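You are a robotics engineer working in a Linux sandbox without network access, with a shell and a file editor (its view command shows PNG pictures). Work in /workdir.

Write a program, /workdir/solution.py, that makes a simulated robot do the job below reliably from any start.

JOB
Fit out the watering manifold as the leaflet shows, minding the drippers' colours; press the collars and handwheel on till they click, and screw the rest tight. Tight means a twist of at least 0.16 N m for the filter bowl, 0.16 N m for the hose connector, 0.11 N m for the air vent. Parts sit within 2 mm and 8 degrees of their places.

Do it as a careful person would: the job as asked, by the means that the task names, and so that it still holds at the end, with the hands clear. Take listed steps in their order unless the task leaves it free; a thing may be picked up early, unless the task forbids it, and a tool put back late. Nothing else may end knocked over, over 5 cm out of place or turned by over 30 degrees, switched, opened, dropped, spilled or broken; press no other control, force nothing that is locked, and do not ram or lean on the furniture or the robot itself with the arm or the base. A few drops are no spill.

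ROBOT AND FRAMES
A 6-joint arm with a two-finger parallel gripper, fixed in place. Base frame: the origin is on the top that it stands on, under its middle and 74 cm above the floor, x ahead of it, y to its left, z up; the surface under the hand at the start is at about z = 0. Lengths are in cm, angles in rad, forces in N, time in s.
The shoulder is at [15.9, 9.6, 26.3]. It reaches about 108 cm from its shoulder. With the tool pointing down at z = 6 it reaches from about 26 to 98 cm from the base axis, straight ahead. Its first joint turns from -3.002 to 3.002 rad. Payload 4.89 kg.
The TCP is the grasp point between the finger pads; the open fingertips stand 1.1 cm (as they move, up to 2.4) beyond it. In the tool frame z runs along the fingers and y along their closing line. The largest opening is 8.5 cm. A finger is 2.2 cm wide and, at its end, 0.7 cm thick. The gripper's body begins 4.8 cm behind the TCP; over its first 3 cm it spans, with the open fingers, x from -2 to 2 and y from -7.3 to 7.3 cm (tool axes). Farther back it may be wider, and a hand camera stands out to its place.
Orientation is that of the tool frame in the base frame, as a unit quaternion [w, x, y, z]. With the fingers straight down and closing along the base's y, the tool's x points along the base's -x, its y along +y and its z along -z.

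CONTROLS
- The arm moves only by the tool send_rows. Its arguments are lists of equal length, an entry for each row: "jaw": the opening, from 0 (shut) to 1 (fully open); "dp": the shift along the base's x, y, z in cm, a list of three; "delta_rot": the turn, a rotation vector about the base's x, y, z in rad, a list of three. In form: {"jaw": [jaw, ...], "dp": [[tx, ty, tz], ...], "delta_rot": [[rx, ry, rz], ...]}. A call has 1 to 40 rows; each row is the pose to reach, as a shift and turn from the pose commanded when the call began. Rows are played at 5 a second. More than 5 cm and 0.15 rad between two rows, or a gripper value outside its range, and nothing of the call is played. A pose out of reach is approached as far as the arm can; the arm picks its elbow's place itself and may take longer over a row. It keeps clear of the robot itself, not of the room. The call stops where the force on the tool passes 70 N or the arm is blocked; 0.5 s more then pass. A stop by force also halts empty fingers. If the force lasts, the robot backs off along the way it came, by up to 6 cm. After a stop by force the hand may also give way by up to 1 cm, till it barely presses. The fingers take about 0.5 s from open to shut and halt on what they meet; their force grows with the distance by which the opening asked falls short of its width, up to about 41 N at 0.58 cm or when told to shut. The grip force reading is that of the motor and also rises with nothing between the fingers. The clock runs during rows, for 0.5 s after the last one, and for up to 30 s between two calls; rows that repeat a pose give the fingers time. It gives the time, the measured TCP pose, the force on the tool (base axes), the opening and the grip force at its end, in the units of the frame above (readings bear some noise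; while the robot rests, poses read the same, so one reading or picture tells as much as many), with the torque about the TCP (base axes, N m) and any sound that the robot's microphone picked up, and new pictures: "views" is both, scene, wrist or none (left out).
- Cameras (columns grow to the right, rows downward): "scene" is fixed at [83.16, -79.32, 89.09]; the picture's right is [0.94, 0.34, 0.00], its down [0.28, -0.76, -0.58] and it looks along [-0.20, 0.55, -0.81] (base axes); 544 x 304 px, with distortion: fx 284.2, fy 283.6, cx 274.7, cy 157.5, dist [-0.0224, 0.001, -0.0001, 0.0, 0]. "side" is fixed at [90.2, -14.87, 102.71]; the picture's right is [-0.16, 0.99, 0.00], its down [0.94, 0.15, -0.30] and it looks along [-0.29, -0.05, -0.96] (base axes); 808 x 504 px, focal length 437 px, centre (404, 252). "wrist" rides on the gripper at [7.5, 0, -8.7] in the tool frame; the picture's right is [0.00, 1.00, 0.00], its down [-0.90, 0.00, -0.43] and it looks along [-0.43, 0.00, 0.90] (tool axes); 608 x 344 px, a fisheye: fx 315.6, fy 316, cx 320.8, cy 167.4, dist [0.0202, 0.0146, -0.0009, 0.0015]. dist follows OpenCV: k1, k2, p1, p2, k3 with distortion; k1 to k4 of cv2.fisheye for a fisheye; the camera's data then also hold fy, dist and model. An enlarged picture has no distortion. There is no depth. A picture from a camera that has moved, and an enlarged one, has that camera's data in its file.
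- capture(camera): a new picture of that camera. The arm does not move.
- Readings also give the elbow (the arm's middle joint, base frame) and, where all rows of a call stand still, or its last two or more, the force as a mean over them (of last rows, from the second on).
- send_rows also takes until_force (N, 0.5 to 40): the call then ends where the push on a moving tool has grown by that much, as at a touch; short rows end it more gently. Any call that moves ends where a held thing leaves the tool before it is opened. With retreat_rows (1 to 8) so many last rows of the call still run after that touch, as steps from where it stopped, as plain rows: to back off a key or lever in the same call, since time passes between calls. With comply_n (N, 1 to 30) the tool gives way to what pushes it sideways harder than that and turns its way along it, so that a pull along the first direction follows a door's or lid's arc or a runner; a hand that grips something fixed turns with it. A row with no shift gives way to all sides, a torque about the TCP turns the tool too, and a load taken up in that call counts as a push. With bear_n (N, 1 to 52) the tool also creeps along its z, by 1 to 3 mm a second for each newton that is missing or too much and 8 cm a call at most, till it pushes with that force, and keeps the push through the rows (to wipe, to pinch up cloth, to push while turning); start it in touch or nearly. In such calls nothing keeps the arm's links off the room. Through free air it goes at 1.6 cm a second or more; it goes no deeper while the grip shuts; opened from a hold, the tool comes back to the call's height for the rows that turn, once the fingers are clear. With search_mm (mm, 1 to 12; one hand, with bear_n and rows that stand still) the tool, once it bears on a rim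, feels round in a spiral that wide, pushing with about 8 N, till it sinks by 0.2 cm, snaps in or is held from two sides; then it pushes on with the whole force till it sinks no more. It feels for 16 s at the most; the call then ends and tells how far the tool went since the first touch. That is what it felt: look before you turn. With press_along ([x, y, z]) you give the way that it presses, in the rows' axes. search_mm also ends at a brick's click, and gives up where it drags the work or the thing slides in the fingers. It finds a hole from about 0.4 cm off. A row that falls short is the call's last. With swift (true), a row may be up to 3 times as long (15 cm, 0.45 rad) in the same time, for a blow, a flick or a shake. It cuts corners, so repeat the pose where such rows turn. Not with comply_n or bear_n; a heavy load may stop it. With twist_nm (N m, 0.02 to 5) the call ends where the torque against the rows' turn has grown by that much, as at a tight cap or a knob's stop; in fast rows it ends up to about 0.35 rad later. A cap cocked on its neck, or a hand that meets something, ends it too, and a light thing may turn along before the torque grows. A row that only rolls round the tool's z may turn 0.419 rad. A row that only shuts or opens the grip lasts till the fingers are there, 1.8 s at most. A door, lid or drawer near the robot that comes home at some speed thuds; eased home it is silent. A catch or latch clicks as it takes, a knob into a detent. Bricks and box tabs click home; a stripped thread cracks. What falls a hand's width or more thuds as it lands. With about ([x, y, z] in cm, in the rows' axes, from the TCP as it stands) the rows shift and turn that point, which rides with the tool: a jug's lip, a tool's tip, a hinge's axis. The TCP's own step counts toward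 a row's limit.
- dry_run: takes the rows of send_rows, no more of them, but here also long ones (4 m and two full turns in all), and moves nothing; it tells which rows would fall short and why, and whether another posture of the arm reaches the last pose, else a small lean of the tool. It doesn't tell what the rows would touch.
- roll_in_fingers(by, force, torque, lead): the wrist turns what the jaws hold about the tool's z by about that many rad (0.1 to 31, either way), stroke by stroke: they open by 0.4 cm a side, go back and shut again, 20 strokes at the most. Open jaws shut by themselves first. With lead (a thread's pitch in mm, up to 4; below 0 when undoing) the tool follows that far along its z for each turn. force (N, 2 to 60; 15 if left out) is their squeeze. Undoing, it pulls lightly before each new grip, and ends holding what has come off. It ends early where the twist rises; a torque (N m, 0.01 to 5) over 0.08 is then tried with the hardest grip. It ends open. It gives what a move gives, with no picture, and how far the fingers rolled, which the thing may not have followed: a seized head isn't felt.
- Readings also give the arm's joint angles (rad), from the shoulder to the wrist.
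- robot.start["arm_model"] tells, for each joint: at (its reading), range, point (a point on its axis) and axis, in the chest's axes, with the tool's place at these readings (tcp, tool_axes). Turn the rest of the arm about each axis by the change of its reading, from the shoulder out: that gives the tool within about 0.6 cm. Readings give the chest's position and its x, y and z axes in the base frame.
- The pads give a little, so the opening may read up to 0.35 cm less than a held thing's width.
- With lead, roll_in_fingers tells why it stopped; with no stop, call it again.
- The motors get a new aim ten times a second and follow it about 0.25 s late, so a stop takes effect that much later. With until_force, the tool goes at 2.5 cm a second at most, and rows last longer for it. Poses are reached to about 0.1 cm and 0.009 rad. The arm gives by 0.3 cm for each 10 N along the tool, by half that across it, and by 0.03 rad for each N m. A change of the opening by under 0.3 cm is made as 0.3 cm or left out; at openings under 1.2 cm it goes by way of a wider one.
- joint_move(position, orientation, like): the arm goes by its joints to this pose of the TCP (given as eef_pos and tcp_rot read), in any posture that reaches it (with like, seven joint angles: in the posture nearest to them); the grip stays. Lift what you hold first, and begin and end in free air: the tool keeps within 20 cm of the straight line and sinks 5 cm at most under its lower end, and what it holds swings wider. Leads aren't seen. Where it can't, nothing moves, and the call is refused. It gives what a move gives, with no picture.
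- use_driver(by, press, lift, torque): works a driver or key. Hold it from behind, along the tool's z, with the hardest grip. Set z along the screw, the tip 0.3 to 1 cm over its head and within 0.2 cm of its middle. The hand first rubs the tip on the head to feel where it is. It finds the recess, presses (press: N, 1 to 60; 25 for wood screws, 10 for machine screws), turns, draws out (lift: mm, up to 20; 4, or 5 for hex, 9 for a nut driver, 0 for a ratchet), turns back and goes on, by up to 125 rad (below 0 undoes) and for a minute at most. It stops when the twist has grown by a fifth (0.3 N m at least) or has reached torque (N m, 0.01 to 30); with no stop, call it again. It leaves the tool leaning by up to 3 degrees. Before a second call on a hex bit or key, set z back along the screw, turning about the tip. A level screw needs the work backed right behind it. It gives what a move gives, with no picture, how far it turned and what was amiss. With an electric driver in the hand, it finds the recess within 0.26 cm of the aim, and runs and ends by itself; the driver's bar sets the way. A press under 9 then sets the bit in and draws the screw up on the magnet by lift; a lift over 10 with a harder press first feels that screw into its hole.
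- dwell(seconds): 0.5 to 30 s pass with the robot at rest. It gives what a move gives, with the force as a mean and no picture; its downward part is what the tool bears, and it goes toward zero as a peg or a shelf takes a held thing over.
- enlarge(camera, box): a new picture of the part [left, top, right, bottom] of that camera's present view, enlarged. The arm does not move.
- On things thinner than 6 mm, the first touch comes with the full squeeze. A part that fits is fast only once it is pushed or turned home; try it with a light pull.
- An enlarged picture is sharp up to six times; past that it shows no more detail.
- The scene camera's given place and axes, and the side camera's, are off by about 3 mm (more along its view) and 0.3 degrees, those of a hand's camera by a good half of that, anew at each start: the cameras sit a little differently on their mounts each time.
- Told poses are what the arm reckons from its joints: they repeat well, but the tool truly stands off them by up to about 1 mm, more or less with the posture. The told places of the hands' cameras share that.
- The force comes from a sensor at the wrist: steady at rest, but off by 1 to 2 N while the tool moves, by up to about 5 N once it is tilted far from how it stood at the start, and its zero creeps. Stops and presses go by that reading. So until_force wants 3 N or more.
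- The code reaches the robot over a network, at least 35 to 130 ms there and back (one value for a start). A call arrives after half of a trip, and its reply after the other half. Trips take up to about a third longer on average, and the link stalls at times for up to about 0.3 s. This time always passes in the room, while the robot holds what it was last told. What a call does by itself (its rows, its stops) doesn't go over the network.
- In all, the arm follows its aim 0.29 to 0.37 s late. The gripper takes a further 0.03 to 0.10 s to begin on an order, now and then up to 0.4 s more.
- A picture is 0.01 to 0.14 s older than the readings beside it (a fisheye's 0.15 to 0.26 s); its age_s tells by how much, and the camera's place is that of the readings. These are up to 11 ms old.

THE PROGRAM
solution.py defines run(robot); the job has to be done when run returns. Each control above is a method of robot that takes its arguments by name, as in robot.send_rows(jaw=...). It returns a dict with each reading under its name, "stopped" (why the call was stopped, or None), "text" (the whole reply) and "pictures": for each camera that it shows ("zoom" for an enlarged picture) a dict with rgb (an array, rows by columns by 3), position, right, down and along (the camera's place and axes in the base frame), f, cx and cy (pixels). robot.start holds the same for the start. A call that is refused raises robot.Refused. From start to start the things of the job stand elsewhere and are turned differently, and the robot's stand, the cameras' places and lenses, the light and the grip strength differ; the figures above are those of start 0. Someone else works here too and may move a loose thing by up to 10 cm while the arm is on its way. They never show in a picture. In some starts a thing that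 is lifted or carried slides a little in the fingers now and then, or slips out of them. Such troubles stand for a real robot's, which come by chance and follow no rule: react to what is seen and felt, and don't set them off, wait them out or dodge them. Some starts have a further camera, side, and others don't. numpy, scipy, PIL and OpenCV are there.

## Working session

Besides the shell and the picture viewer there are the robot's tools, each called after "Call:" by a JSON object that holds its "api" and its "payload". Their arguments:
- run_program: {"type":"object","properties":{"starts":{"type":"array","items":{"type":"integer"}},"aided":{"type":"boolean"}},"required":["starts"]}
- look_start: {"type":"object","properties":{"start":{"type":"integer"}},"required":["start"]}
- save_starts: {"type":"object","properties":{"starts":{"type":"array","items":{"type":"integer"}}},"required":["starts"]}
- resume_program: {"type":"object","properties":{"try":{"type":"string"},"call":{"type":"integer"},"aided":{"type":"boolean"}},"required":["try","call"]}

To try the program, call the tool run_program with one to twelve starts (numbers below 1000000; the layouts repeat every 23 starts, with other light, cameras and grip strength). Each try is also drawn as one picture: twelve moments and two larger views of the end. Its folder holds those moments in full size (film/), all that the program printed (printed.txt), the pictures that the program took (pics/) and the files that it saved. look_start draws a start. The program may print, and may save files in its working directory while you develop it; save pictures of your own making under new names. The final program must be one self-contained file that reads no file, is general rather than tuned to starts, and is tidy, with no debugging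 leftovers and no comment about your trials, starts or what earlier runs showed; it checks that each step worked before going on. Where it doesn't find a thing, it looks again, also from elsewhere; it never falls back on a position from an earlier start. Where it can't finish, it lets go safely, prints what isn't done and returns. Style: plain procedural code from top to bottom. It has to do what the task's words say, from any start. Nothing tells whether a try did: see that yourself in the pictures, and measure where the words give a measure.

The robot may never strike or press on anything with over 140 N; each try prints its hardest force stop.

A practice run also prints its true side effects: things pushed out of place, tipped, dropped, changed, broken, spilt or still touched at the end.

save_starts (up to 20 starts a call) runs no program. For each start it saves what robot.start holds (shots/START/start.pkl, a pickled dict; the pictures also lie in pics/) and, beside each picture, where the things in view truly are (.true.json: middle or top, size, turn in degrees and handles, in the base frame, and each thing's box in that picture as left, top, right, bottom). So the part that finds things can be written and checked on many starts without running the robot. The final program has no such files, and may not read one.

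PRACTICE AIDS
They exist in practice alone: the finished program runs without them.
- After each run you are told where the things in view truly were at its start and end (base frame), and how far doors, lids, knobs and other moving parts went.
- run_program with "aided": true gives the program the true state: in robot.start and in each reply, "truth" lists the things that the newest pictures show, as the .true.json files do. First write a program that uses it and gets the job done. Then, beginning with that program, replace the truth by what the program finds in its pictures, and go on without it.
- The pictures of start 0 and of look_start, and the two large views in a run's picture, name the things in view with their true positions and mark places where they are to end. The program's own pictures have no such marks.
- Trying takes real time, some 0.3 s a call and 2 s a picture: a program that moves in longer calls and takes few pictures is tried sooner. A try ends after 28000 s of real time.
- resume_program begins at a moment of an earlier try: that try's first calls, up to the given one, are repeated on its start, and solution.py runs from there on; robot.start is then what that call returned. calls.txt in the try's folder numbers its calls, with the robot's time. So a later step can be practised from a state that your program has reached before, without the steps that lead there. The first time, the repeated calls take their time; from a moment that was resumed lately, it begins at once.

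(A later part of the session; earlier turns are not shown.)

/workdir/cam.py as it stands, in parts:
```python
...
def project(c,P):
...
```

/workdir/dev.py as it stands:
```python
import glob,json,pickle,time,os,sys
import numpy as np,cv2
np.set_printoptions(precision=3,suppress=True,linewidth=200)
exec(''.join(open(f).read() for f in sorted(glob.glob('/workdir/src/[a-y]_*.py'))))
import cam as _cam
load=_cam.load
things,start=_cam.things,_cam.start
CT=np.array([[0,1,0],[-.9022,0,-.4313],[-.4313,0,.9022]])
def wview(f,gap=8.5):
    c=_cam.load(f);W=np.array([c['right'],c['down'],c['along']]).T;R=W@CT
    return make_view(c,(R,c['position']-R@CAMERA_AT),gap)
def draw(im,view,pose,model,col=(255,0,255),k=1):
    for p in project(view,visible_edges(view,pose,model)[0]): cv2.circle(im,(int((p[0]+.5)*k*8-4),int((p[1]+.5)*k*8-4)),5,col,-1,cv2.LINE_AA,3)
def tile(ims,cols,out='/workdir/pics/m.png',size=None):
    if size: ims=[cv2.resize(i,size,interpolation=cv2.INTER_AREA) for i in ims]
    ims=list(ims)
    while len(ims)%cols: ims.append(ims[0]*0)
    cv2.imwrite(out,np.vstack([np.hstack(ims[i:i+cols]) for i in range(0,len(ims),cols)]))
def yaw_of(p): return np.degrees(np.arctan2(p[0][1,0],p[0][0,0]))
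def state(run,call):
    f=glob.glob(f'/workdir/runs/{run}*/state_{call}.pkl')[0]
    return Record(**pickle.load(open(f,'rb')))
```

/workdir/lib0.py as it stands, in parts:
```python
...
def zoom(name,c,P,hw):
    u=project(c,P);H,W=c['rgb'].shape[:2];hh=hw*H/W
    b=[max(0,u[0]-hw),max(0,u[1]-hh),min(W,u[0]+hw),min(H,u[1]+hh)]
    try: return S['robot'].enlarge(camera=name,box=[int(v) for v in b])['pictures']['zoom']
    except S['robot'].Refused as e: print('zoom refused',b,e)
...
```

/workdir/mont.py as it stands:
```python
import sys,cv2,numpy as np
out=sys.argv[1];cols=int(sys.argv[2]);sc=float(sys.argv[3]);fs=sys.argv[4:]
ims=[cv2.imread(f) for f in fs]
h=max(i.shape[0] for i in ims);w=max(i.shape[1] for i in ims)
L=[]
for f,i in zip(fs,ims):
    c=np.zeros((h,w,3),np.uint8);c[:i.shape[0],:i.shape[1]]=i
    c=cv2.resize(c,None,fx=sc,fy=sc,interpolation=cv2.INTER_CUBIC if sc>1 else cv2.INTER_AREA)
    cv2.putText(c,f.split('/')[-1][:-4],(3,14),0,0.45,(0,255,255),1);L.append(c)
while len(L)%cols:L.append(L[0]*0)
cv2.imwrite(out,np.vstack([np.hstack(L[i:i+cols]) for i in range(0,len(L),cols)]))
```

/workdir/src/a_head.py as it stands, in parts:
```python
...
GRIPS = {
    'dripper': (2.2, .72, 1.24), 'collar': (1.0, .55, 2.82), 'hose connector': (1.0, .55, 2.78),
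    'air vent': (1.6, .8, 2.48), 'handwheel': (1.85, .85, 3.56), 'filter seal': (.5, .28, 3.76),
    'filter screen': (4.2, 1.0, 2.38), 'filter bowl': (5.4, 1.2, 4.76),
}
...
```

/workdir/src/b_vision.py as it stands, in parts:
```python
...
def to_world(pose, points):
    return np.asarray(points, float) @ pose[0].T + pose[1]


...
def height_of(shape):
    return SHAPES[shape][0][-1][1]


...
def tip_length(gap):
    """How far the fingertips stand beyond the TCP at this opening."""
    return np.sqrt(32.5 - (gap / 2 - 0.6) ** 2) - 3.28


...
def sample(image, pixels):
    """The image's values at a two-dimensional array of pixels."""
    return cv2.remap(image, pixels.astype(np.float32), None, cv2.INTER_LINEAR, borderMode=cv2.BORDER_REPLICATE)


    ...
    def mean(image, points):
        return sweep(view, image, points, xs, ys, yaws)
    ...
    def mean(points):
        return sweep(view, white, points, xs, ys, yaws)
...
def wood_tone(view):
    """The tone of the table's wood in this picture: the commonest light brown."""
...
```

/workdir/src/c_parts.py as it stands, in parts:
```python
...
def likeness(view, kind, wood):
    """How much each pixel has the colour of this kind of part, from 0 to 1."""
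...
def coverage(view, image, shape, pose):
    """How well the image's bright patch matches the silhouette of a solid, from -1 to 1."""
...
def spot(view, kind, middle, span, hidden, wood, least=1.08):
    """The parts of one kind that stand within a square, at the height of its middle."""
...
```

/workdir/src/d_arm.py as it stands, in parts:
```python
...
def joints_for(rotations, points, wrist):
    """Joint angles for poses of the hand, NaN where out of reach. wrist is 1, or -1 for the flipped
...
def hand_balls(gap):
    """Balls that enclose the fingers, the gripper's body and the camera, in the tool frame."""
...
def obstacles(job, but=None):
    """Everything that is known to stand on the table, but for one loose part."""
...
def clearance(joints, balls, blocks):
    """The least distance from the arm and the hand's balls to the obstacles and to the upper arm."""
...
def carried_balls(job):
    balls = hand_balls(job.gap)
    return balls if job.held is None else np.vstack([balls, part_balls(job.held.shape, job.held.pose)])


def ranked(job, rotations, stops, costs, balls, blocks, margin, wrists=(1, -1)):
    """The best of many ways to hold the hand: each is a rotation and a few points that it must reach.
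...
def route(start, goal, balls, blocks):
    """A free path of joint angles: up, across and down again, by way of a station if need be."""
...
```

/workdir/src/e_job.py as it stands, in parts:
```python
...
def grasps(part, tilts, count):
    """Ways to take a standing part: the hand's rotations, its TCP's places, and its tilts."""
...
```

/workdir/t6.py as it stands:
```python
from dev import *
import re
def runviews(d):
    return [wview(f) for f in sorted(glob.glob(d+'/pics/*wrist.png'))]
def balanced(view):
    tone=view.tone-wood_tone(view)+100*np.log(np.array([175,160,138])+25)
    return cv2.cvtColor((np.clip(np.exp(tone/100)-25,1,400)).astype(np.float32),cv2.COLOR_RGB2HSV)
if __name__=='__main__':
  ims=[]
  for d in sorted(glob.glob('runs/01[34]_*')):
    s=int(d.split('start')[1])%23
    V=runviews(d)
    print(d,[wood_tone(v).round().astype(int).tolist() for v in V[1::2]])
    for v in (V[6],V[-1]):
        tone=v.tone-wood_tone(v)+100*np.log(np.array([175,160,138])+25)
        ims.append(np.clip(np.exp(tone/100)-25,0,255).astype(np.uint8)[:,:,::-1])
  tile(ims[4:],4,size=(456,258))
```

```bash
cd /workdir && echo ---464; sed -n '/== 10/,$p' runs/025_start464/log.txt | cut -c1-260 | head -70; echo ---465; sed -n '/== 1 /,/== 3/p' runs/025_start465/log.txt | cut -c1-260
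```

```text
---464
== 10 collar call 274 t 389.2
  again [1.47]
  gripped collar [39.434 -6.222 -0.   ] gap 2.81 43.4 [ 0.72 -0.13  0.6 ] tilt 0.0 1.569
      heard thud 409.2
      stopped stopped in row 9: the held thing left the tool; the commanded pose is now the measured one 409.2 [ 58.65 -22.53  12.62]
SETBACK the collar has left the fingers
== 10 collar call 288 t 409.2
  again [1.53]
  gripped collar [ 36.453 -14.575  -0.   ] gap 2.77 44.0 [ 0.19 -0.37  0.76] tilt 0.0 1.573
  seat [ 73.547 -39.034   0.   ] 0.54 [ 0.012 -0.019  0.   ] 0.27
  held [0.039 0.    2.83 ] [([-0.01, 0.04, 2.9], -0.0, 0.85), ([-0.01, 0.04, 2.9], -0.0, 0.85)] 
    down 428.3 [ 73.515 -39.051   4.956] F [ 0.5 -0.4  0.4] gap 2.77  
    push 10 431.4 [ 73.601 -39.083   3.886] F [ 0.5 -0.1  2.4] gap 2.77 STOP 
    off [-0.05  -0.014]
      heard snap 433.8
    push 16 433.8 [ 73.579 -39.03    3.766] F [-0.7  0.8  0.6] gap 2.77 STOP 
  inspect [ 0.027 -0.018 -0.039] 0.61 0.41
== 11 collar call 307 t 437.2
  again [1.07]
  gripped collar [ 58.573 -24.58    0.   ] gap 2.66 43.8 [-3.19 21.26 33.1 ] tilt 0.16 1.562
  set down [ 47.042 -26.043  -0.025]
  again [1.41]
  gripped collar [ 46.885 -26.072  -0.   ] gap 2.74 43.8 [0.57 0.03 0.65] tilt 0.0 1.573
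  seat [ 76.863 -41.658   0.   ] 0.54 [ 0.055 -0.024  0.   ] 0.45
  held [-0.019 -0.     2.81 ] [([-0.06, 0.03, 2.82], -0.0, 0.69), ([-0.06, 0.03, 2.83], -0.0, 0.59)] 
    down 512.7 [ 76.865 -41.633   4.97 ] F [0.3 0.2 1. ] gap 2.74  
    push 10 514.6 [ 76.935 -41.653   4.86 ] F [ 0.9 -0.3  1.7] gap 2.66 STOP 
    search 532.0 [ 76.614 -41.744   4.892] F [1.16 0.14 7.87] gap 2.66  
SETBACK the collar does not go onto its seat
== 11 collar call 367 t 534.5
  seat [ 76.722 -41.711   0.   ] 0.42 [-0.039  0.015 -0.   ] 0.24
  held [-0.057  0.026  2.82 ] [([-0.1, -0.02, 2.82], -0.01, 0.65), ([-0.1, -0.02, 2.82], -0.01, 0.56)] 
    down 543.5 [ 76.827 -41.686   7.902] F [ 1.3 -0.5  2. ] gap 2.66 STOP 
    push 10 545.2 [ 76.807 -41.686   7.892] F [ 1.2 -0.4  1.4] gap 2.66 STOP 
    search 562.5 [ 76.654 -41.807   7.852] F [ 0.82 -0.25  7.74] gap 2.66  
SETBACK the collar does not go onto its seat
== 11 collar call 380 t 563.9
  seat [ 76.704 -41.76    0.   ] 0.55 [ 0.011 -0.029  0.   ] 0.37
  held [-0.096 -0.016  2.818] [([-0.08, 0.03, 2.82], -0.01, 0.66), ([-0.09, 0.03, 2.83], -0.01, 0.54)] 
    down 574.5 [ 76.694 -41.805   4.997] F [ 0.1 -0.3  0. ] gap 2.66  
    push 10 576.5 [ 76.759 -41.817   4.847] F [ 1.3 -0.3  0.7] gap 2.66 STOP 
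    search 593.8 [ 76.48  -41.874   4.847] F [0.9  0.2  7.76] gap 2.66  
SETBACK the collar does not go onto its seat
---465
== 1 yellow dripper call 51 t 72.0
  again [1.62]
  gripped yellow dripper [34.076 39.666  0.6  ] gap 1.26 49.8 [0.4  0.03 0.6 ] tilt 0.01 1.564
      heard thud 88.1
      stopped stopped in row 13: the held thing left the tool; the commanded pose is now the measured one 88.1 [64.29 21.01 13.9 ]
SETBACK the yellow dripper has left the fingers
== 1 yellow dripper call 61 t 88.1
  again [1.47]
  gripped yellow dripper [34.689 44.04   0.6  ] gap 1.26 49.7 [ 0.94 -0.31  0.37] tilt 0.0 1.573
  seat [64.305 20.968 -0.   ] 0.49 [ 0.025  0.029 -0.   ] 0.19
  held [-0.031  0.     3.98 ] [([-0.03, 0.03, 3.96], 0.0, 0.67), ([-0.01, 0.03, 3.92], -0.0, 0.58)] 
    push 10 111.9 [64.387 20.985  3.568] F [1.6 0.1 0.4] gap 1.26 STOP 
    off [-0.074 -0.016]
    push 20 114.4 [64.407 20.995  3.568] F [1.3 0.2 0.6] gap 1.26 STOP 
  inspect [0.037 0.016 0.084] 0.64 0.99
== 2 red dripper call 81 t 118.0
  again [1.49]
  gripped red dripper [29.921 40.217  0.6  ] gap 1.26 49.9 [ 0.35 -0.18  0.68] tilt 0.0 1.573
  seat [68.472 21.658  0.   ] 0.54 [ 0.036  0.037 -0.   ] 0.33
  held [-0.004 -0.     3.93 ] [([0.01, 0.02, 3.94], -0.0, 0.7), ([0.01, 0.02, 3.94], -0.0, 0.6)] 
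    push 10 146.1 [68.526 21.706  3.62 ] F [0.7 0.1 0.5] gap 1.26 STOP 
    off [-0.072 -0.001]
    push 20 148.8 [68.538 21.714  3.62 ] F [0.9 0.3 0.7] gap 1.26 STOP 
  inspect [-0.017  0.007 -0.027] 0.17 1.0
== 3 red dripper call 105 t 152.4
```

```bash
cd /workdir && python3 - <<'P'
from dev import *
for run,call in (('025_start462',109),('025_start466',25),('025_start466',358)):
    import glob
    fs=sorted(int(f.split('_')[-1][:-4]) for f in glob.glob(f'runs/{run}/state_*.pkl'))
    call=min(fs,key=lambda c:abs(c-call))
    j=state(run,call); print(run,call,fs)
    for p in j.loose: print('  ',p.kind,p.pose[1],round(p.merit,2),round(p.distance))
    print(j.rack, j.leaflet[1], yaw_of(j.leaflet), j.manifold[1])
P
grep -v "push\|off\|seat\|held\|down\|heard" runs/025_start466/log.txt | cut -c1-200 | head -70; ls runs/025_start466/pics | head -30 | tr '\n' ' '
```

```text
025_start462 109 [27, 48, 68, 89, 109, 121]
   blue dripper [71.736  0.954  0.6  ] 1.65 22
   yellow dripper [69.289  4.398  0.6  ] 1.58 21
   collar [39.177 -9.47  -0.   ] 1.64 41
   collar [45.975 -1.657 -0.   ] 1.47 40
   collar [ 32.655 -12.251   0.   ] 1.46 40
   collar [47.876 -7.889 -0.   ] 1.34 41
   collar [ 53.159 -16.485  -0.   ] 1.32 44
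   collar [54.835 -9.278 -0.   ] 1.27 42
   hose connector [ 87.357 -31.492  -0.   ] 1.65 46
   air vent [ 83.71  -53.539   0.   ] 1.35 41
   handwheel [ 87.202 -44.112   0.   ] 1.66 43
   filter seal [ 80.521 -48.252  -0.   ] 1.78 39
   filter screen [ 84.844 -26.893  -0.   ] 1.13 47
   filter bowl [ 95.735 -41.474  -0.   ] 1.44 49
[array([65.686,  1.911]), array([67.965, -1.54 ]), array([62.983,  5.234]), array([69.19 ,  4.414]), array([66.414,  7.783]), array([71.644,  1.013])] [ 85.323 -20.352  -0.004] -46.71420081863537 [ 69.433 -33.348  -0.   ]
025_start466 46 [46, 72, 96, 118, 141, 167, 193, 224, 247, 304, 328, 358, 388]
   blue dripper [57.198  2.497  0.6  ] 1.32 51
   blue dripper [54.048 -0.749  0.6  ] 1.27 49
   yellow dripper [54.347  5.243  0.6  ] 1.4 47
   yellow dripper [51.237  2.07   0.6  ] 1.24 45
   red dripper [47.951  5.012  0.6  ] 1.35 44
   red dripper [51.156  8.167  0.6  ] 1.29 45
   collar [54.435 -8.607 -0.   ] 1.32 50
   collar [ 44.934 -17.779  -0.   ] 1.13 47
   hose connector [ 86.926 -43.197   0.   ] 1.31 33
   air vent [ 95.114 -41.535   0.   ] 1.15 59
   handwheel [ 84.656 -57.837  -0.   ] 1.59 42
   filter seal [ 80.702 -52.678  -0.   ] 1.53 38
   filter bowl [104.186 -32.146  -0.   ] 0.93 47
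[array([54.259,  5.24 ]), array([54.109, -0.903]), array([57.054,  2.256]), array([47.888,  4.824]), array([51.226,  2.011]), array([51.156,  8.167])] [ 80.235 -17.816  -0.006] -42.67981641567009 [ 68.405 -30.552  -0.   ]
025_start466 358 [46, 72, 96, 118, 141, 167, 193, 224, 247, 304, 328, 358, 388]
   hose connector [ 86.915 -43.232   0.   ] 1.27 33
   air vent [ 95.035 -41.519   0.   ] 1.2 59
   handwheel [ 84.634 -57.883  -0.   ] 1.61 42
   filter seal [ 80.702 -52.736  -0.   ] 1.51 38
   filter bowl [104.26  -32.157  -0.   ] 0.93 50
[array([54.259,  5.24 ]), array([54.109, -0.903]), array([57.054,  2.256]), array([47.888,  4.824]), array([51.226,  2.011]), array([51.156,  8.167])] [ 80.235 -17.816  -0.006] -42.67981641567009 [ 68.401 -30.541   0.   ]
found [ 68.572 -30.594  -0.   ] -0.28230413950839844 [ 80.235 -17.816  -0.006] 0.7519914625825165
calibrated [ 68.405 -30.552  -0.   ] -0.28679724602213513 [ 0.141  0.035 -0.164 -0.001 -0.     0.001]
== 0 blue dripper call 46 t 71.8
  again [1.51]
  gripped blue dripper [54.402 -0.936  0.6  ] gap 1.25 42.2 [-0.05  0.62  0.58] tilt 0.0 1.571
  inspect [ 0.064 -0.03   0.055] 0.57 0.89
== 1 yellow dripper call 72 t 109.4
  again [1.41]
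  gripped yellow dripper [51.366  1.997  0.6  ] gap 1.25 42.4 [-0.23  0.37  0.64] tilt 0.01 1.567
  inspect [-0.024  0.014  0.05 ] 0.57 0.92
== 2 red dripper call 96 t 142.7
  again [1.36]
  gripped red dripper [48.34   4.888  0.6  ] gap 1.25 41.8 [-0.48  0.2   0.8 ] tilt 0.0 1.571
  inspect [ 0.01  -0.045  0.025] 0.62 0.82
== 3 red dripper call 118 t 174.8
  again [1.31]
  gripped red dripper [51.353  8.057  0.6  ] gap 1.25 41.4 [-0.75 -0.18  0.89] tilt 0.0 1.567
  inspect [ 0.004 -0.017  0.074] 0.61 0.79
== 4 blue dripper call 141 t 209.2
  again [1.51]
  gripped blue dripper [57.465  2.263  0.6  ] gap 1.25 41.6 [-0.08  0.63  0.91] tilt 0.0 1.566
  inspect [ 0.04  -0.043  0.048] 0.62 0.88
== 5 yellow dripper call 167 t 245.8
  again [1.4]
  gripped yellow dripper [54.381  5.176  0.6  ] gap 1.25 41.5 [-0.42  0.41  0.35] tilt 0.0 1.573
  inspect [0.008 0.009 0.071] 0.6 0.92
== 6 collar call 193 t 283.3
  again [1.37]
  gripped collar [ 45.073 -17.979  -0.   ] gap 2.69 41.6 [-0.65  0.42  0.22] tilt 0.01 1.564
  inspect [ 0.068 -0.06  -0.078] 0.57 0.34
== 7 collar call 224 t 328.2
  again [1.19]
  gripped collar [54.699 -8.871 -0.   ] gap 2.8 41.6 [-0.82  0.28  0.2 ] tilt 0.0 1.573
  inspect [ 0.045 -0.051 -0.065] 0.59 0.41
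== 8 collar call 247 t 358.5
  again [1.3]
  gripped collar [ 38.446 -24.362  -0.   ] gap 2.69 41.5 [-0.59  0.46 -0.11] tilt 0.0 1.567
  inspect [ 0.046 -0.049 -0.075] 0.48 0.41
== 9 collar call 304 t 441.3
  again [1.14]
  gripped collar [43.868 -5.578 -0.   ] gap 2.72 41.6 [-0.58  0.49  0.63] tilt 0.0 1.569
  inspect [ 0.041 -0.036 -0.038] 0.53 0.41
== 10 collar call 328 t 475.8
SETBACK no collar is to be seen
== 10 collar call 358 t 513.9
SETBACK no collar is to be seen
== 10 collar call 388 t 551.9
SETBACK no collar is to be seen
000_scene.json 000_scene.png 000_side.json 000_side.png 000_wrist.json 000_wrist.png 004_wrist.json 004_wrist.png 007_wrist.json 007_wrist.png 011_wrist.json 011_wrist.png 015_wrist.json 015_wrist.png 020_wrist.json 020_wrist.png 025_wrist.json 025_wrist.png 029_wrist.json 029_wrist.png 032_wrist.json 032_wrist.png 036_wrist.json 036_wrist.png 040_wrist.json 040_wrist.png 043_wrist.json 043_wrist.png 047_wrist.json 047_wrist.png 
```

```bash
cd /workdir && p=runs/025_start466/pics; python3 mont.py pics/m.png 2 1 $p/020_wrist.png $p/025_wrist.png $p/029_wrist.png $p/032_wrist.png $p/036_wrist.png $p/040_wrist.png
```

```text
(no output)
```

View /workdir/pics/m.png

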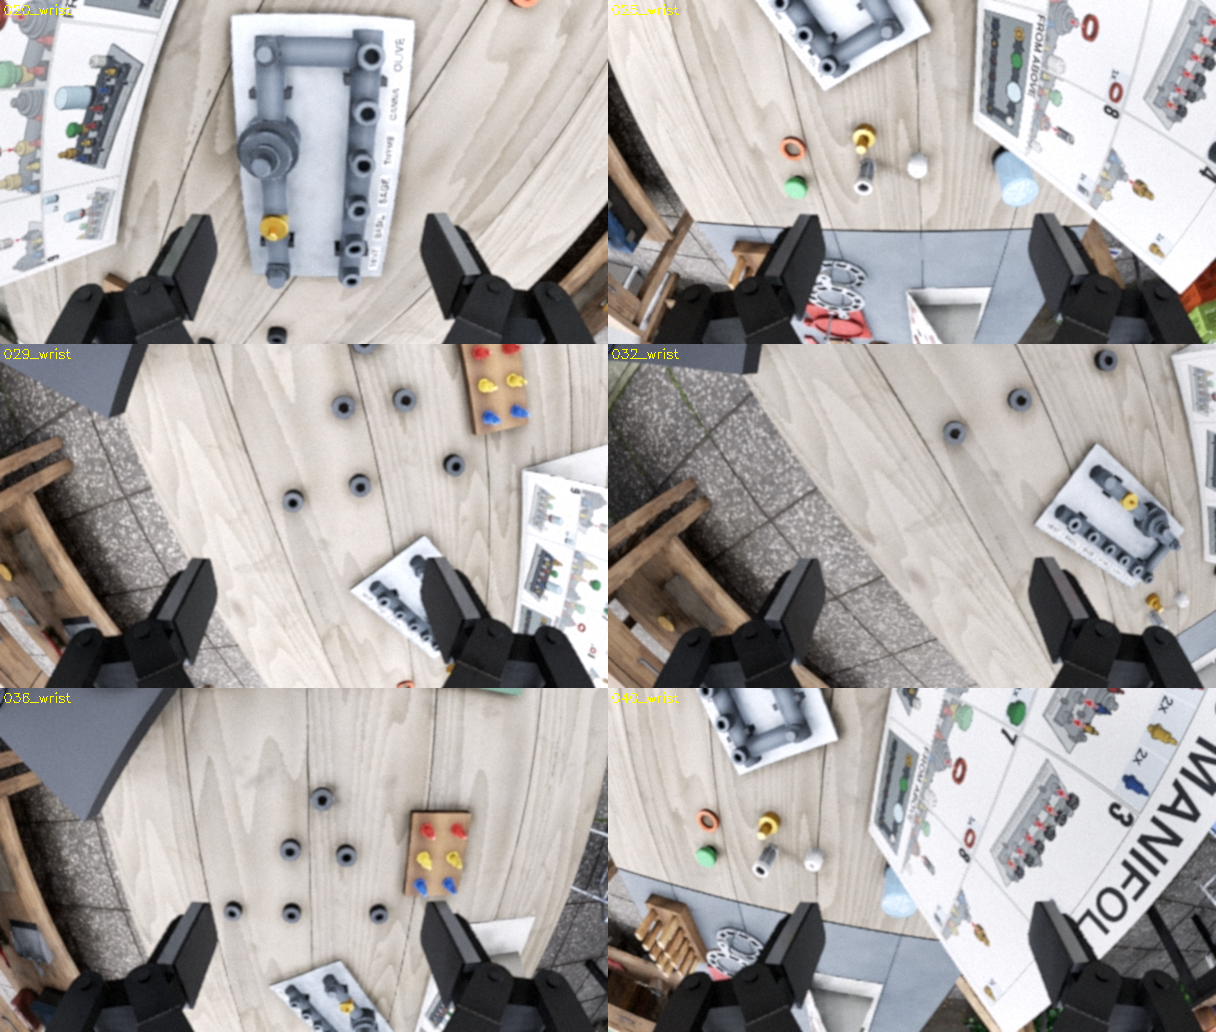

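```bash
cd /workdir && cat t12.py | head -50; cat cam.py | head -40; python3 - <<'P'
from dev import *
for n in ('036','029','025'):
    v=wview(f'runs/025_start466/pics/{n}_wrist.png')
    wood=wood_tone(v); print(n,wood)
    for kind,mid in (('collar',(42,-10,0)),('filter screen',(90,-45,0))):
        im=likeness(v,kind,wood)
        for p in spot(v,kind,np.array(mid,float),16,[],wood,0.3):
            px=project(v,to_world(p.pose,[(1.1,0,1.6),(-1.1,0,1.6),(0,1.1,1.6),(0,-1.1,1.6)] if kind=='collar' else [(0,0,2.5),(0,0,1.5),(0,0,3)]))
            t=sample(v.tone,px[None])[0].mean(0)-wood
            print(kind,p.pose[1],round(p.merit,2),round(coverage(v,im,p.shape,p.pose),2),'red,yellow,bright',np.array([t[0]-t[1],t[1]-t[2],t.mean()]).round())
P
```

```text
from t6 import *
import dev
data=[]
for d in sorted(glob.glob('runs/01[34]_*')):
    s=int(d.split('start')[1])%23
    V=runviews(d)[1:];T=things(s)
    m=[t for t in T if 'manif' in t['name']][0]
    pose=fit_manifold(V[0],standing(m['centre'],0,np.radians(m['yaw'])))[0]
    job=Record(manifold=pose,leaflet=spot_leaflet(V[0],pose)[0],rack=[],loose=[],fitted=[])
    pose,mount=calibrate(V[1:5],pose,manifold_model())
    for v in V[:1]+V[5:]: remount(v,mount)
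    hidden=large_obstacles(job)+[block(pose,(-13.5,-7.4,0),(13.5,7.4,5))]
    data.append((V[:1]+V[5:],pose,hidden,[t['centre'][:2] for t in T if 'collar' in t['name']]))
close=[]
for n,xy in ((365,(19.2,16.8)),(369,(.7,17.7)),(254,(4.5,26.5))):
    v=wview(f'runs/022_start11/pics/{n}_wrist.png',4.6); remount(v,np.array([ 0.125,-0.028,-0.336,0,0,0])); close.append((v,xy))
for a,b in ((8,0),(2,-6),(-2,-10),(-5,-13)):
    def lk(view,kind,wood):
        tone = view.tone - wood.astype(np.float32)
        red, yellow, bright = tone[..., 0] - tone[..., 1], tone[..., 1] - tone[..., 2], tone.mean(2)
        return ramp(bright,-14,-36)*ramp(red+yellow,a,b)*ramp(np.hypot(red,yellow),34,24)
    dev.likeness=lk
    good=[];bad=[]
    for V,pose,hidden,C in data:
        best={}
        for v in V:
            for p in dev.spot(v,'collar',pose[1],55,hidden,wood_tone(v)):
                e=[np.hypot(*(p.pose[1][:2]-c)) for c in C]
                if min(e)<1: best[np.argmin(e)]=max(best.get(np.argmin(e),0),p.merit)
                else: bad.append(p.merit)
        good+=[best.get(k,0) for k in range(len(C))]
    print(a,b,np.sort(good)[:8],np.median(good),np.sort(bad)[::-1][:6],[round(coverage(v,lk(v,'collar',wood_tone(v)),'collar',standing(xy)),2) for v,xy in close])
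import numpy as np,cv2,json,pickle,glob
def load(png):
    d=json.load(open(png[:-4]+'.json'))
    for k in('position','right','down','along','dist'):
        if k in d:d[k]=np.array(d[k],float)
    d['rgb']=cv2.imread(png)[:,:,::-1].copy();return d
def project(c,P):
    P=np.asarray(P,float);q=(P-c['position'])@np.array([c['right'],c['down'],c['along']]).T
    z=np.maximum(q[...,2],1e-3);x=q[...,0]/z;y=q[...,1]/z
    m=c.get('model')
    if m=='fisheye':
        k=c['dist'];r=np.hypot(x,y)+1e-12;t=np.arctan(r);t2=t*t
        s=t*(1+t2*(k[0]+t2*(k[1]+t2*(k[2]+t2*k[3]))))/r;x=x*s;y=y*s
    elif 'dist' in c:
        k=c['dist'];r2=x*x+y*y;s=1+r2*(k[0]+r2*(k[1]+r2*k[4]))
        x,y=x*s+2*k[2]*x*y+k[3]*(r2+2*x*x),y*s+k[2]*(r2+2*y*y)+2*k[3]*x*y
    return np.stack([c['f']*x+c['cx'],c.get('fy',c['f'])*y+c['cy']],-1)
def ray(c,uv):
    uv=np.asarray(uv,float).reshape(-1,1,2);K=np.array([[c['f'],0,c['cx']],[0,c.get('fy',c['f']),c['cy']],[0,0,1]])
    if c.get('model')=='fisheye': n=cv2.fisheye.undistortPoints(uv,K,np.array(c['dist'],float))
    else: n=cv2.undistortPoints(uv,K,np.array(c.get('dist',[0,0,0,0,0]),float))
    n=n.reshape(-1,2);d=n[:,:1]*c['right']+n[:,1:]*c['down']+c['along']
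    return d/np.linalg.norm(d,axis=1)[:,None]
def onz(c,uv,z):
    d=ray(c,uv);return c['position']+d*((z-c['position'][2])/d[:,2])[:,None]
def tri(obs):
    A=np.zeros((3,3));b=np.zeros(3)
    for c,uv in obs:
        d=ray(c,uv)[0];M=np.eye(3)-np.outer(d,d);A+=M;b+=M@c['position']
    p=np.linalg.solve(A,b);return p,[np.round(project(c,p)-uv,1) for c,uv in obs]
def things(s):
    th={}
    for f in glob.glob(f'/workdir/shots/{s}/pics/*.true.json'):
        for t in json.load(open(f))['things']: th[(t['name'],tuple(t['centre']))]=t
    return list(th.values())
def start(s): return pickle.load(open(f'/workdir/shots/{s}/start.pkl','rb'))
036 [532.401 523.637 512.842]
collar [54.332 -8.689 -0.   ] 1.19 0.78 red,yellow,bright [-12. -19. -27.]
collar [ 44.936 -17.894  -0.   ] 1.07 0.66 red,yellow,bright [-12. -17. -17.]
collar [35.847 -2.334 -0.   ] 0.82 0.35 red,yellow,bright [-12. -18. -16.]
collar [43.724 -5.549 -0.   ] 1.08 0.55 red,yellow,bright [-12. -18. -15.]
collar [ 38.387 -24.113  -0.   ] 1.07 0.66 red,yellow,bright [-12. -17. -15.]
collar [ 37.835 -10.392  -0.   ] 0.97 0.39 red,yellow,bright [-11. -18. -10.]
029 [533.241 522.301 510.151]
collar [54.427 -8.876 -0.   ] 1.05 0.58 red,yellow,bright [-14. -20. -16.]
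collar [ 44.894 -18.041  -0.   ] 0.93 0.37 red,yellow,bright [-14. -19.  -9.]
collar [43.651 -5.62  -0.   ] 0.8 0.24 red,yellow,bright [-15. -19. -10.]
collar [ 38.32  -24.407  -0.   ] 0.88 0.33 red,yellow,bright [-14. -19.  -3.]
collar [ 37.622 -10.436  -0.   ] 0.68 0.12 red,yellow,bright [-14. -20. -13.]
025 [534.39  526.688 519.7  ]
```

```bash
cd /workdir && grep -c SLID runs/025*/log.txt; ls runs/025_start465/pics | grep -v json | tr '\n' ' ' | cut -c1-900; echo; ls runs/025_start464/pics | grep -v json | tr '\n' ' ' | cut -c1100-2000; python3 -c "
import cv2,glob,json
f=sorted(glob.glob('runs/025_start465/pics/*zoom.png'))[0]; print(cv2.imread(f).shape, open(f[:-4]+'.json').read())"; cat shots/0/pics/000_wrist.true.json | head -c 900
```

```text
runs/025_start461/log.txt:0
runs/025_start462/log.txt:0
runs/025_start463/log.txt:0
runs/025_start464/log.txt:0
runs/025_start465/log.txt:0
runs/025_start466/log.txt:0
000_scene.png 000_side.png 000_wrist.png 003_wrist.png 007_wrist.png 011_wrist.png 014_wrist.png 018_wrist.png 022_wrist.png 026_wrist.png 029_wrist.png 033_wrist.png 037_wrist.png 042_wrist.png 051_wrist.png 053_wrist.png 054_zoom.png 062_wrist.png 063_zoom.png 067_wrist.png 080_wrist.png 088_wrist.png 090_wrist.png 091_zoom.png 099_wrist.png 100_zoom.png 104_wrist.png 112_wrist.png 114_wrist.png 115_zoom.png 127_wrist.png 128_zoom.png 133_wrist.png 141_wrist.png 143_wrist.png 144_zoom.png 155_wrist.png 156_zoom.png 161_wrist.png 169_wrist.png 171_wrist.png 172_zoom.png 183_wrist.png 184_zoom.png 187_wrist.png 191_wrist.png 194_wrist.png 197_wrist.png 200_wrist.png 204_wrist.png 207_wrist.png 210_wrist.png 213_wrist.png 217_wrist.png 220_wrist.png 223_wrist.png 226_wrist.png 229_wrist.png 233_wrist.png 236_wrist.png 239_wrist.png 243_wrist.png 246_wrist.png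 249_wrist.png 252_wrist.png 2

4_wrist.png 393_wrist.png 401_wrist.png 402_zoom.png 415_wrist.png 416_zoom.png 429_wrist.png 430_zoom.png 
(608, 608, 3) {"position": [54.21, 15.7, 18.53], "right": [-0.6332, 0.7739, 0.0024], "down": [0.6989, 0.5705, 0.4312], "along": [0.3324, 0.2747, -0.9022], "f": 1166.2, "cx": 307.2, "cy": 129.0, "age_s": 0.166}
{"time_s": 0.0, "things": [{"name": "watering manifold", "centre": [69.9, -33.2, 3.4], "size": [27.0, 14.8, 6.8], "yaw": -37.0, "tilt": 0, "foot_top_z": [0.0, 6.8], "box": [192, 179, 309, 324]}, {"name": "blue dripper", "centre": [50.6, 2.3, 2.7], "size": [1.7, 1.7, 4.2], "yaw": -56.0, "tilt": 0, "foot_top_z": [0.6, 4.8], "box": [457, 151, 474, 169]}, {"name": "yellow dripper", "centre": [48.3, 5.8, 2.7], "size": [1.7, 1.7, 4.2], "yaw": -56.0, "tilt": 0, "foot_top_z": [0.6, 4.8], "box": [482, 136, 500, 152]}, {"name": "red dripper", "centre": [46.0, 9.3, 2.7], "size": [1.7, 1.7, 4.2], "yaw": -56.0, "tilt": 0, "foot_top_z": [0.6, 4.8], "box": [506, 121, 525, 137]}, {"name": "red dripper", "centre": [49.6, 11.7, 2.7], "size": [1.7, 1.7, 4.2], "yaw": -56.0, "tilt": 0, "foot_top_z": [0.6, 4.8], "box": [514, 146, 532, 161]}, {"name": "blue dripper", "centre": [54.3, 4.7, 2.7], "size": [1.7, 1
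```

```bash
cd /workdir && a=runs/025_start465/pics; b=runs/025_start464/pics; ls $b | grep -v json | tr '\n' ' ' | cut -c700-1100; python3 mont.py pics/m.png 2 1 $a/088_wrist.png $a/112_wrist.png $b/33[0-9]_wrist.png $b/34[0-9]_wrist.png
```

```text
 230_zoom.png 234_wrist.png 245_wrist.png 246_zoom.png 258_wrist.png 259_zoom.png 264_wrist.png 270_wrist.png 271_zoom.png 284_wrist.png 285_zoom.png 289_wrist.png 297_wrist.png 298_zoom.png 312_wrist.png 313_zoom.png 317_wrist.png 332_wrist.png 339_wrist.png 340_zoom.png 347_wrist.png 348_zoom.png 351_wrist.png 355_wrist.png 358_wrist.png 361_wrist.png 364_wrist.png 367_wrist.png 370_wrist.png 374
```

View /workdir/pics/m.png

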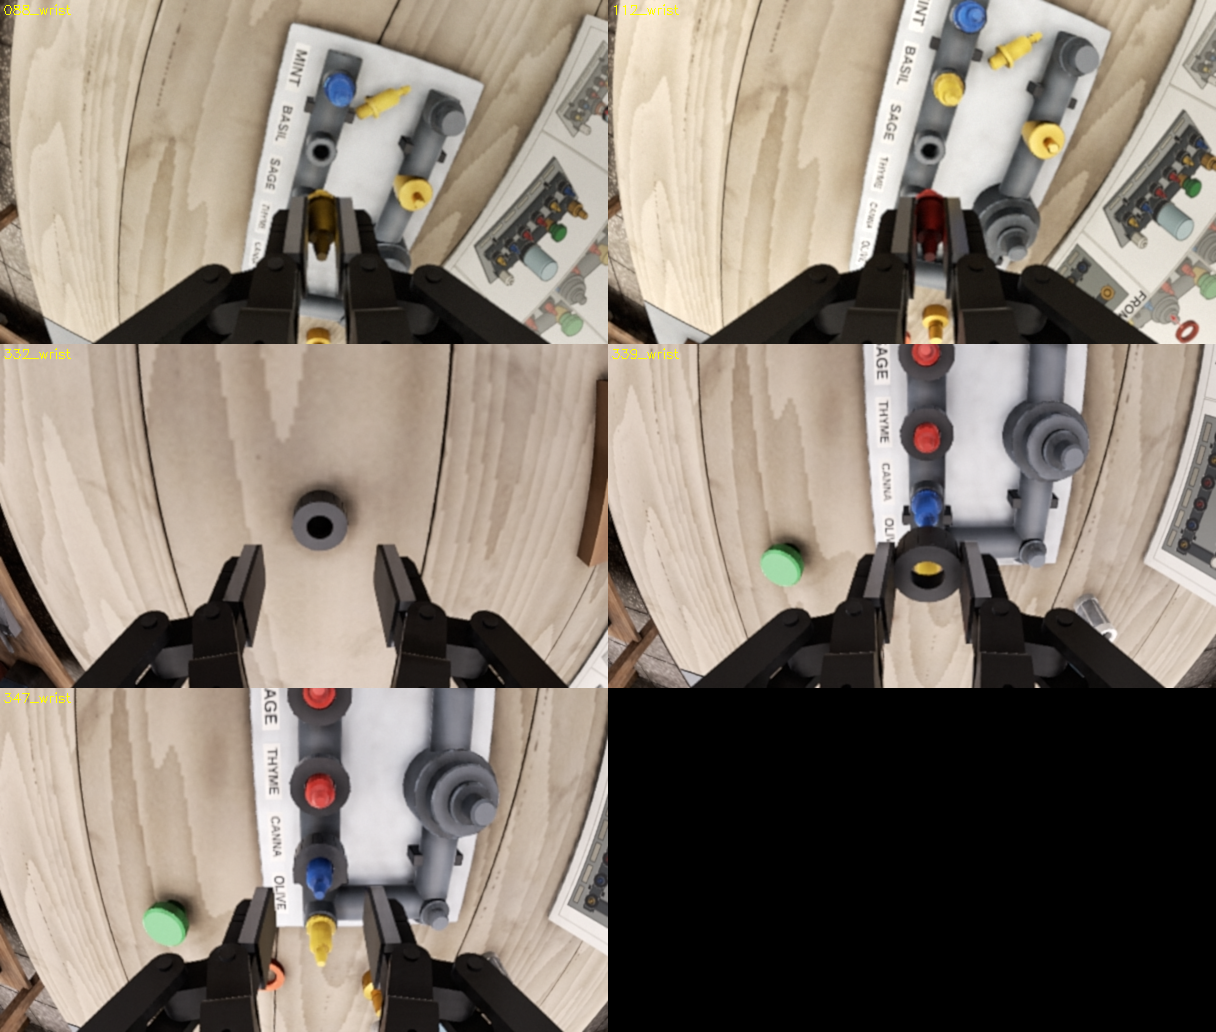

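```bash
cd /workdir && b=runs/025_start464/pics; ls $b | grep -v json | tr '\n' ' ' | cut -c1090-1400; python3 mont.py pics/m.png 2 1 $b/374_wrist.png $b/38[0-9]_wrist.png $b/393_wrist.png $b/401_wrist.png
```

```text
ist.png 374_wrist.png 393_wrist.png 401_wrist.png 402_zoom.png 415_wrist.png 416_zoom.png 429_wrist.png 430_zoom.png [ WARN:0@0.020] global loadsave.cpp:275 findDecoder imread_('runs/025_start464/pics/38[0-9]_wrist.png'): can't open/read file: check file path/integrity
Traceback (most recent call last):
  File "/workdir/mont.py", line 4, in <module>
    h=max(i.shape[0] for i in ims);w=max(i.shape[1] for i in ims)
  File "/workdir/mont.py", line 4, in <genexpr>
    h=max(i.shape[0] for i in ims);w=max(i.shape[1] for i in ims)
          ^^^^^^^
AttributeError: 'NoneType' object has no attribute 'shape'
```

View /workdir/pics/m.png

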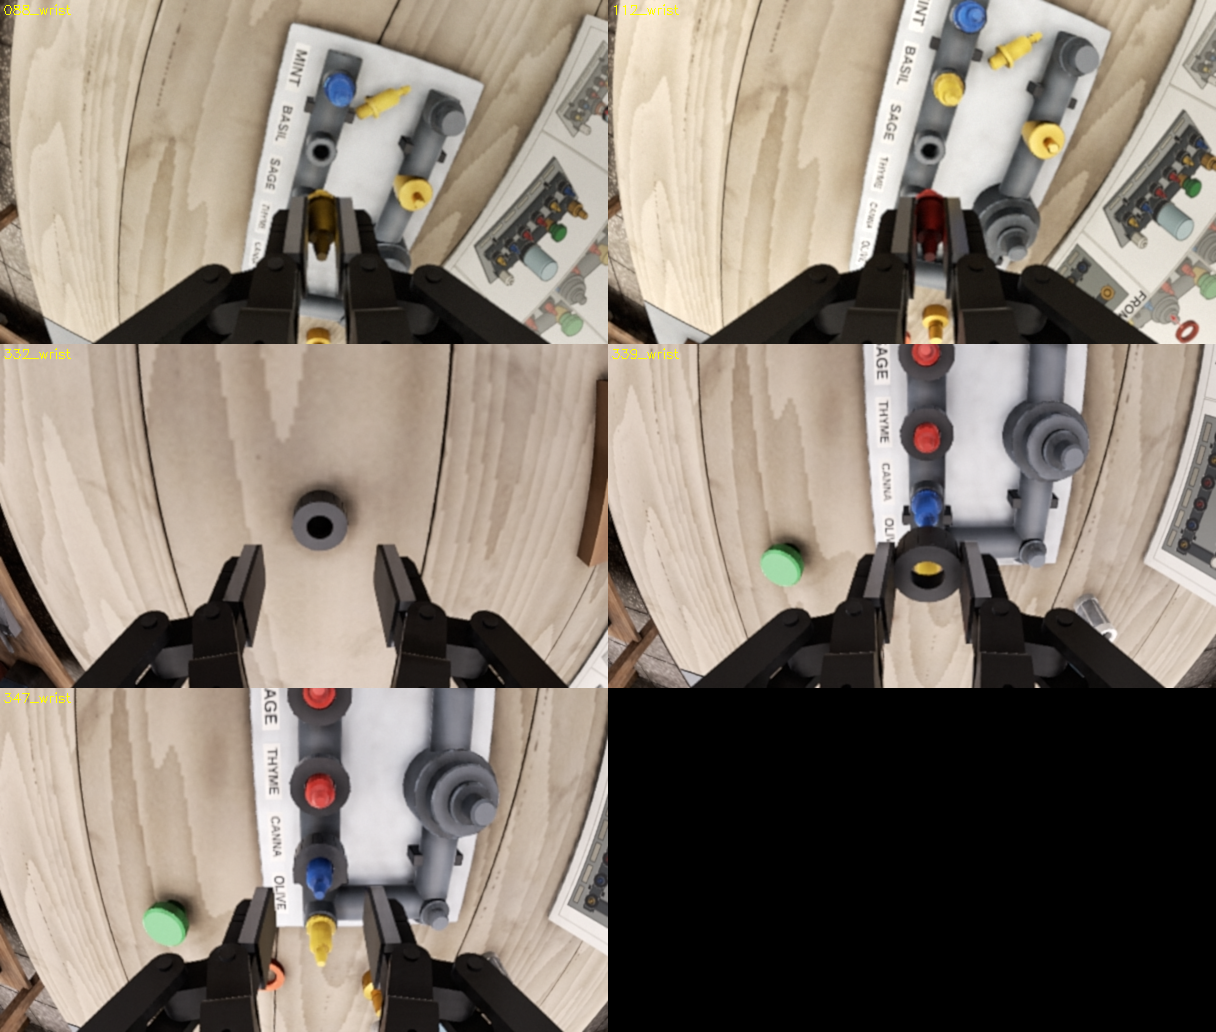

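```bash
cd /workdir && b=runs/025_start464/pics; python3 mont.py pics/m.png 2 0.9 $b/370_wrist.png $b/374_wrist.png $b/393_wrist.png $b/401_wrist.png && echo ok
```

```text
ok
```

View /workdir/pics/m.png

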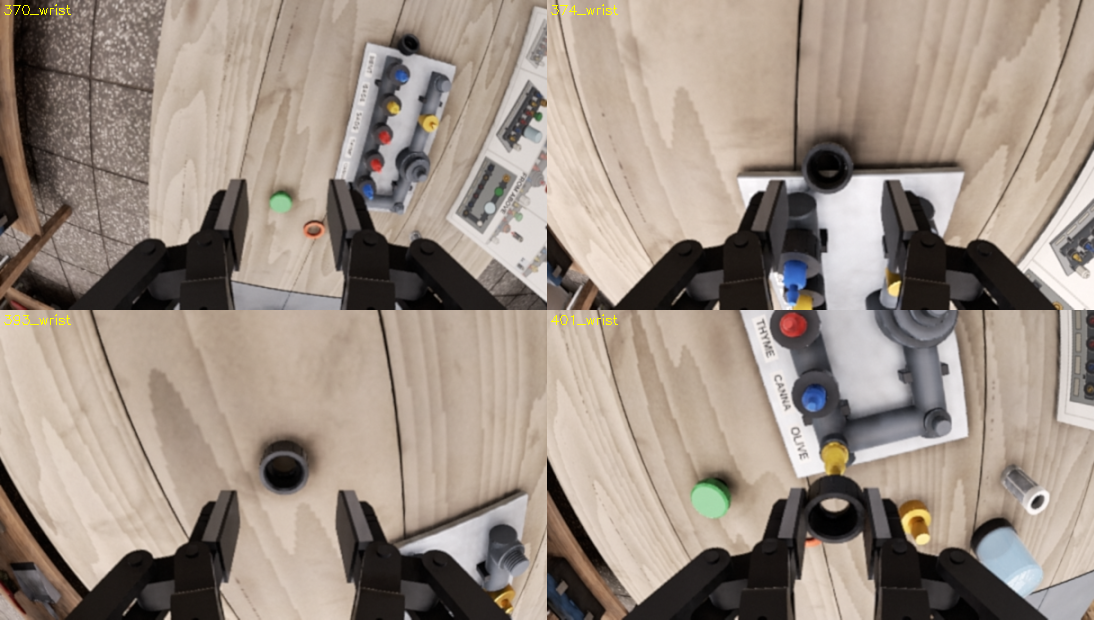

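```bash
cd /workdir && python3 - <<'P'
from dev import *
j=state('025_start462',109)
part=j.loose[0]
for tilts,count,spare in (((0,),24,1.8),((0,),72,1.1),((.15,-.15),36,1.6)):
    rotations,points,tl=grasps(part,tilts,count)
    back = height_of(part.shape) - GRIPS[part.shape][0] + 3.5
    stops = points[:, None] - rotations[:, None, :, 2] * np.array([back, back / 2, 0])[:, None]
    opening,blocks=GRIPS[part.shape][2]+spare,obstacles(j,but=part)
    r=ranked(j,rotations,stops,3*np.abs(tl),hand_balls(opening),blocks,0.05)
    print(len(r))
    J=joints_for(np.repeat(rotations[:,None],3,1),stops,1)
    ok=np.isfinite(J).all((1,2))
    for k,b in enumerate(blocks):
        c=clearance(J[ok],hand_balls(opening),[b]).min(1)
        if c.max()<0.3: print(k,b[1],b[2],b[3],c.max())
    print(ok.sum(),clearance(J[ok],hand_balls(opening),blocks).min(1).max(), points[0],tip_length(opening),tip_length(1.24))
    for idx,q in r[:3]: print(q, route(j.joints,q,carried_balls(j),obstacles(j)) is not None)
P
sed -n 108,122p runs/025_start462/calls.txt | tr '\n' ';'
```

```text
0
4 [ 96.293 -10.018   8.984] [21.   9.  15.6] 0.5 -0.1097881765526898
22 -0.1097881765526898 [71.736  0.954  4.521] 2.346153215119546 2.4208420430669713
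0
4 [ 96.293 -10.018   8.984] [21.   9.  15.6] 0.5 -0.09142447995089498
67 -0.09142447995089498 [71.736  0.954  4.521] 2.392309935114618 2.4208420430669713
6
67 0.558581249465735 [72.016  0.954  4.658] 2.361595518999922 2.4208420430669713
[-0.133  0.617  1.744  2.453  1.689 -2.233] True
[-0.126  0.626  1.718  2.413  1.704  1.091] True
[-0.126  0.626  1.718  2.413  1.704 -2.05 ] True
108 147.9 s capture;109 148.0 s enlarge;110 149.0 s dry_run;111 154.3 s send_rows;112 155.8 s send_rows;113 155.8 s capture;114 157.2 s send_rows;115 158.4 s send_rows;116 159.4 s send_rows;117 160.5 s send_rows;118 161.6 s send_rows;119 164.7 s send_rows;120 166.1 s send_rows;121 167.6 s send_rows;
```

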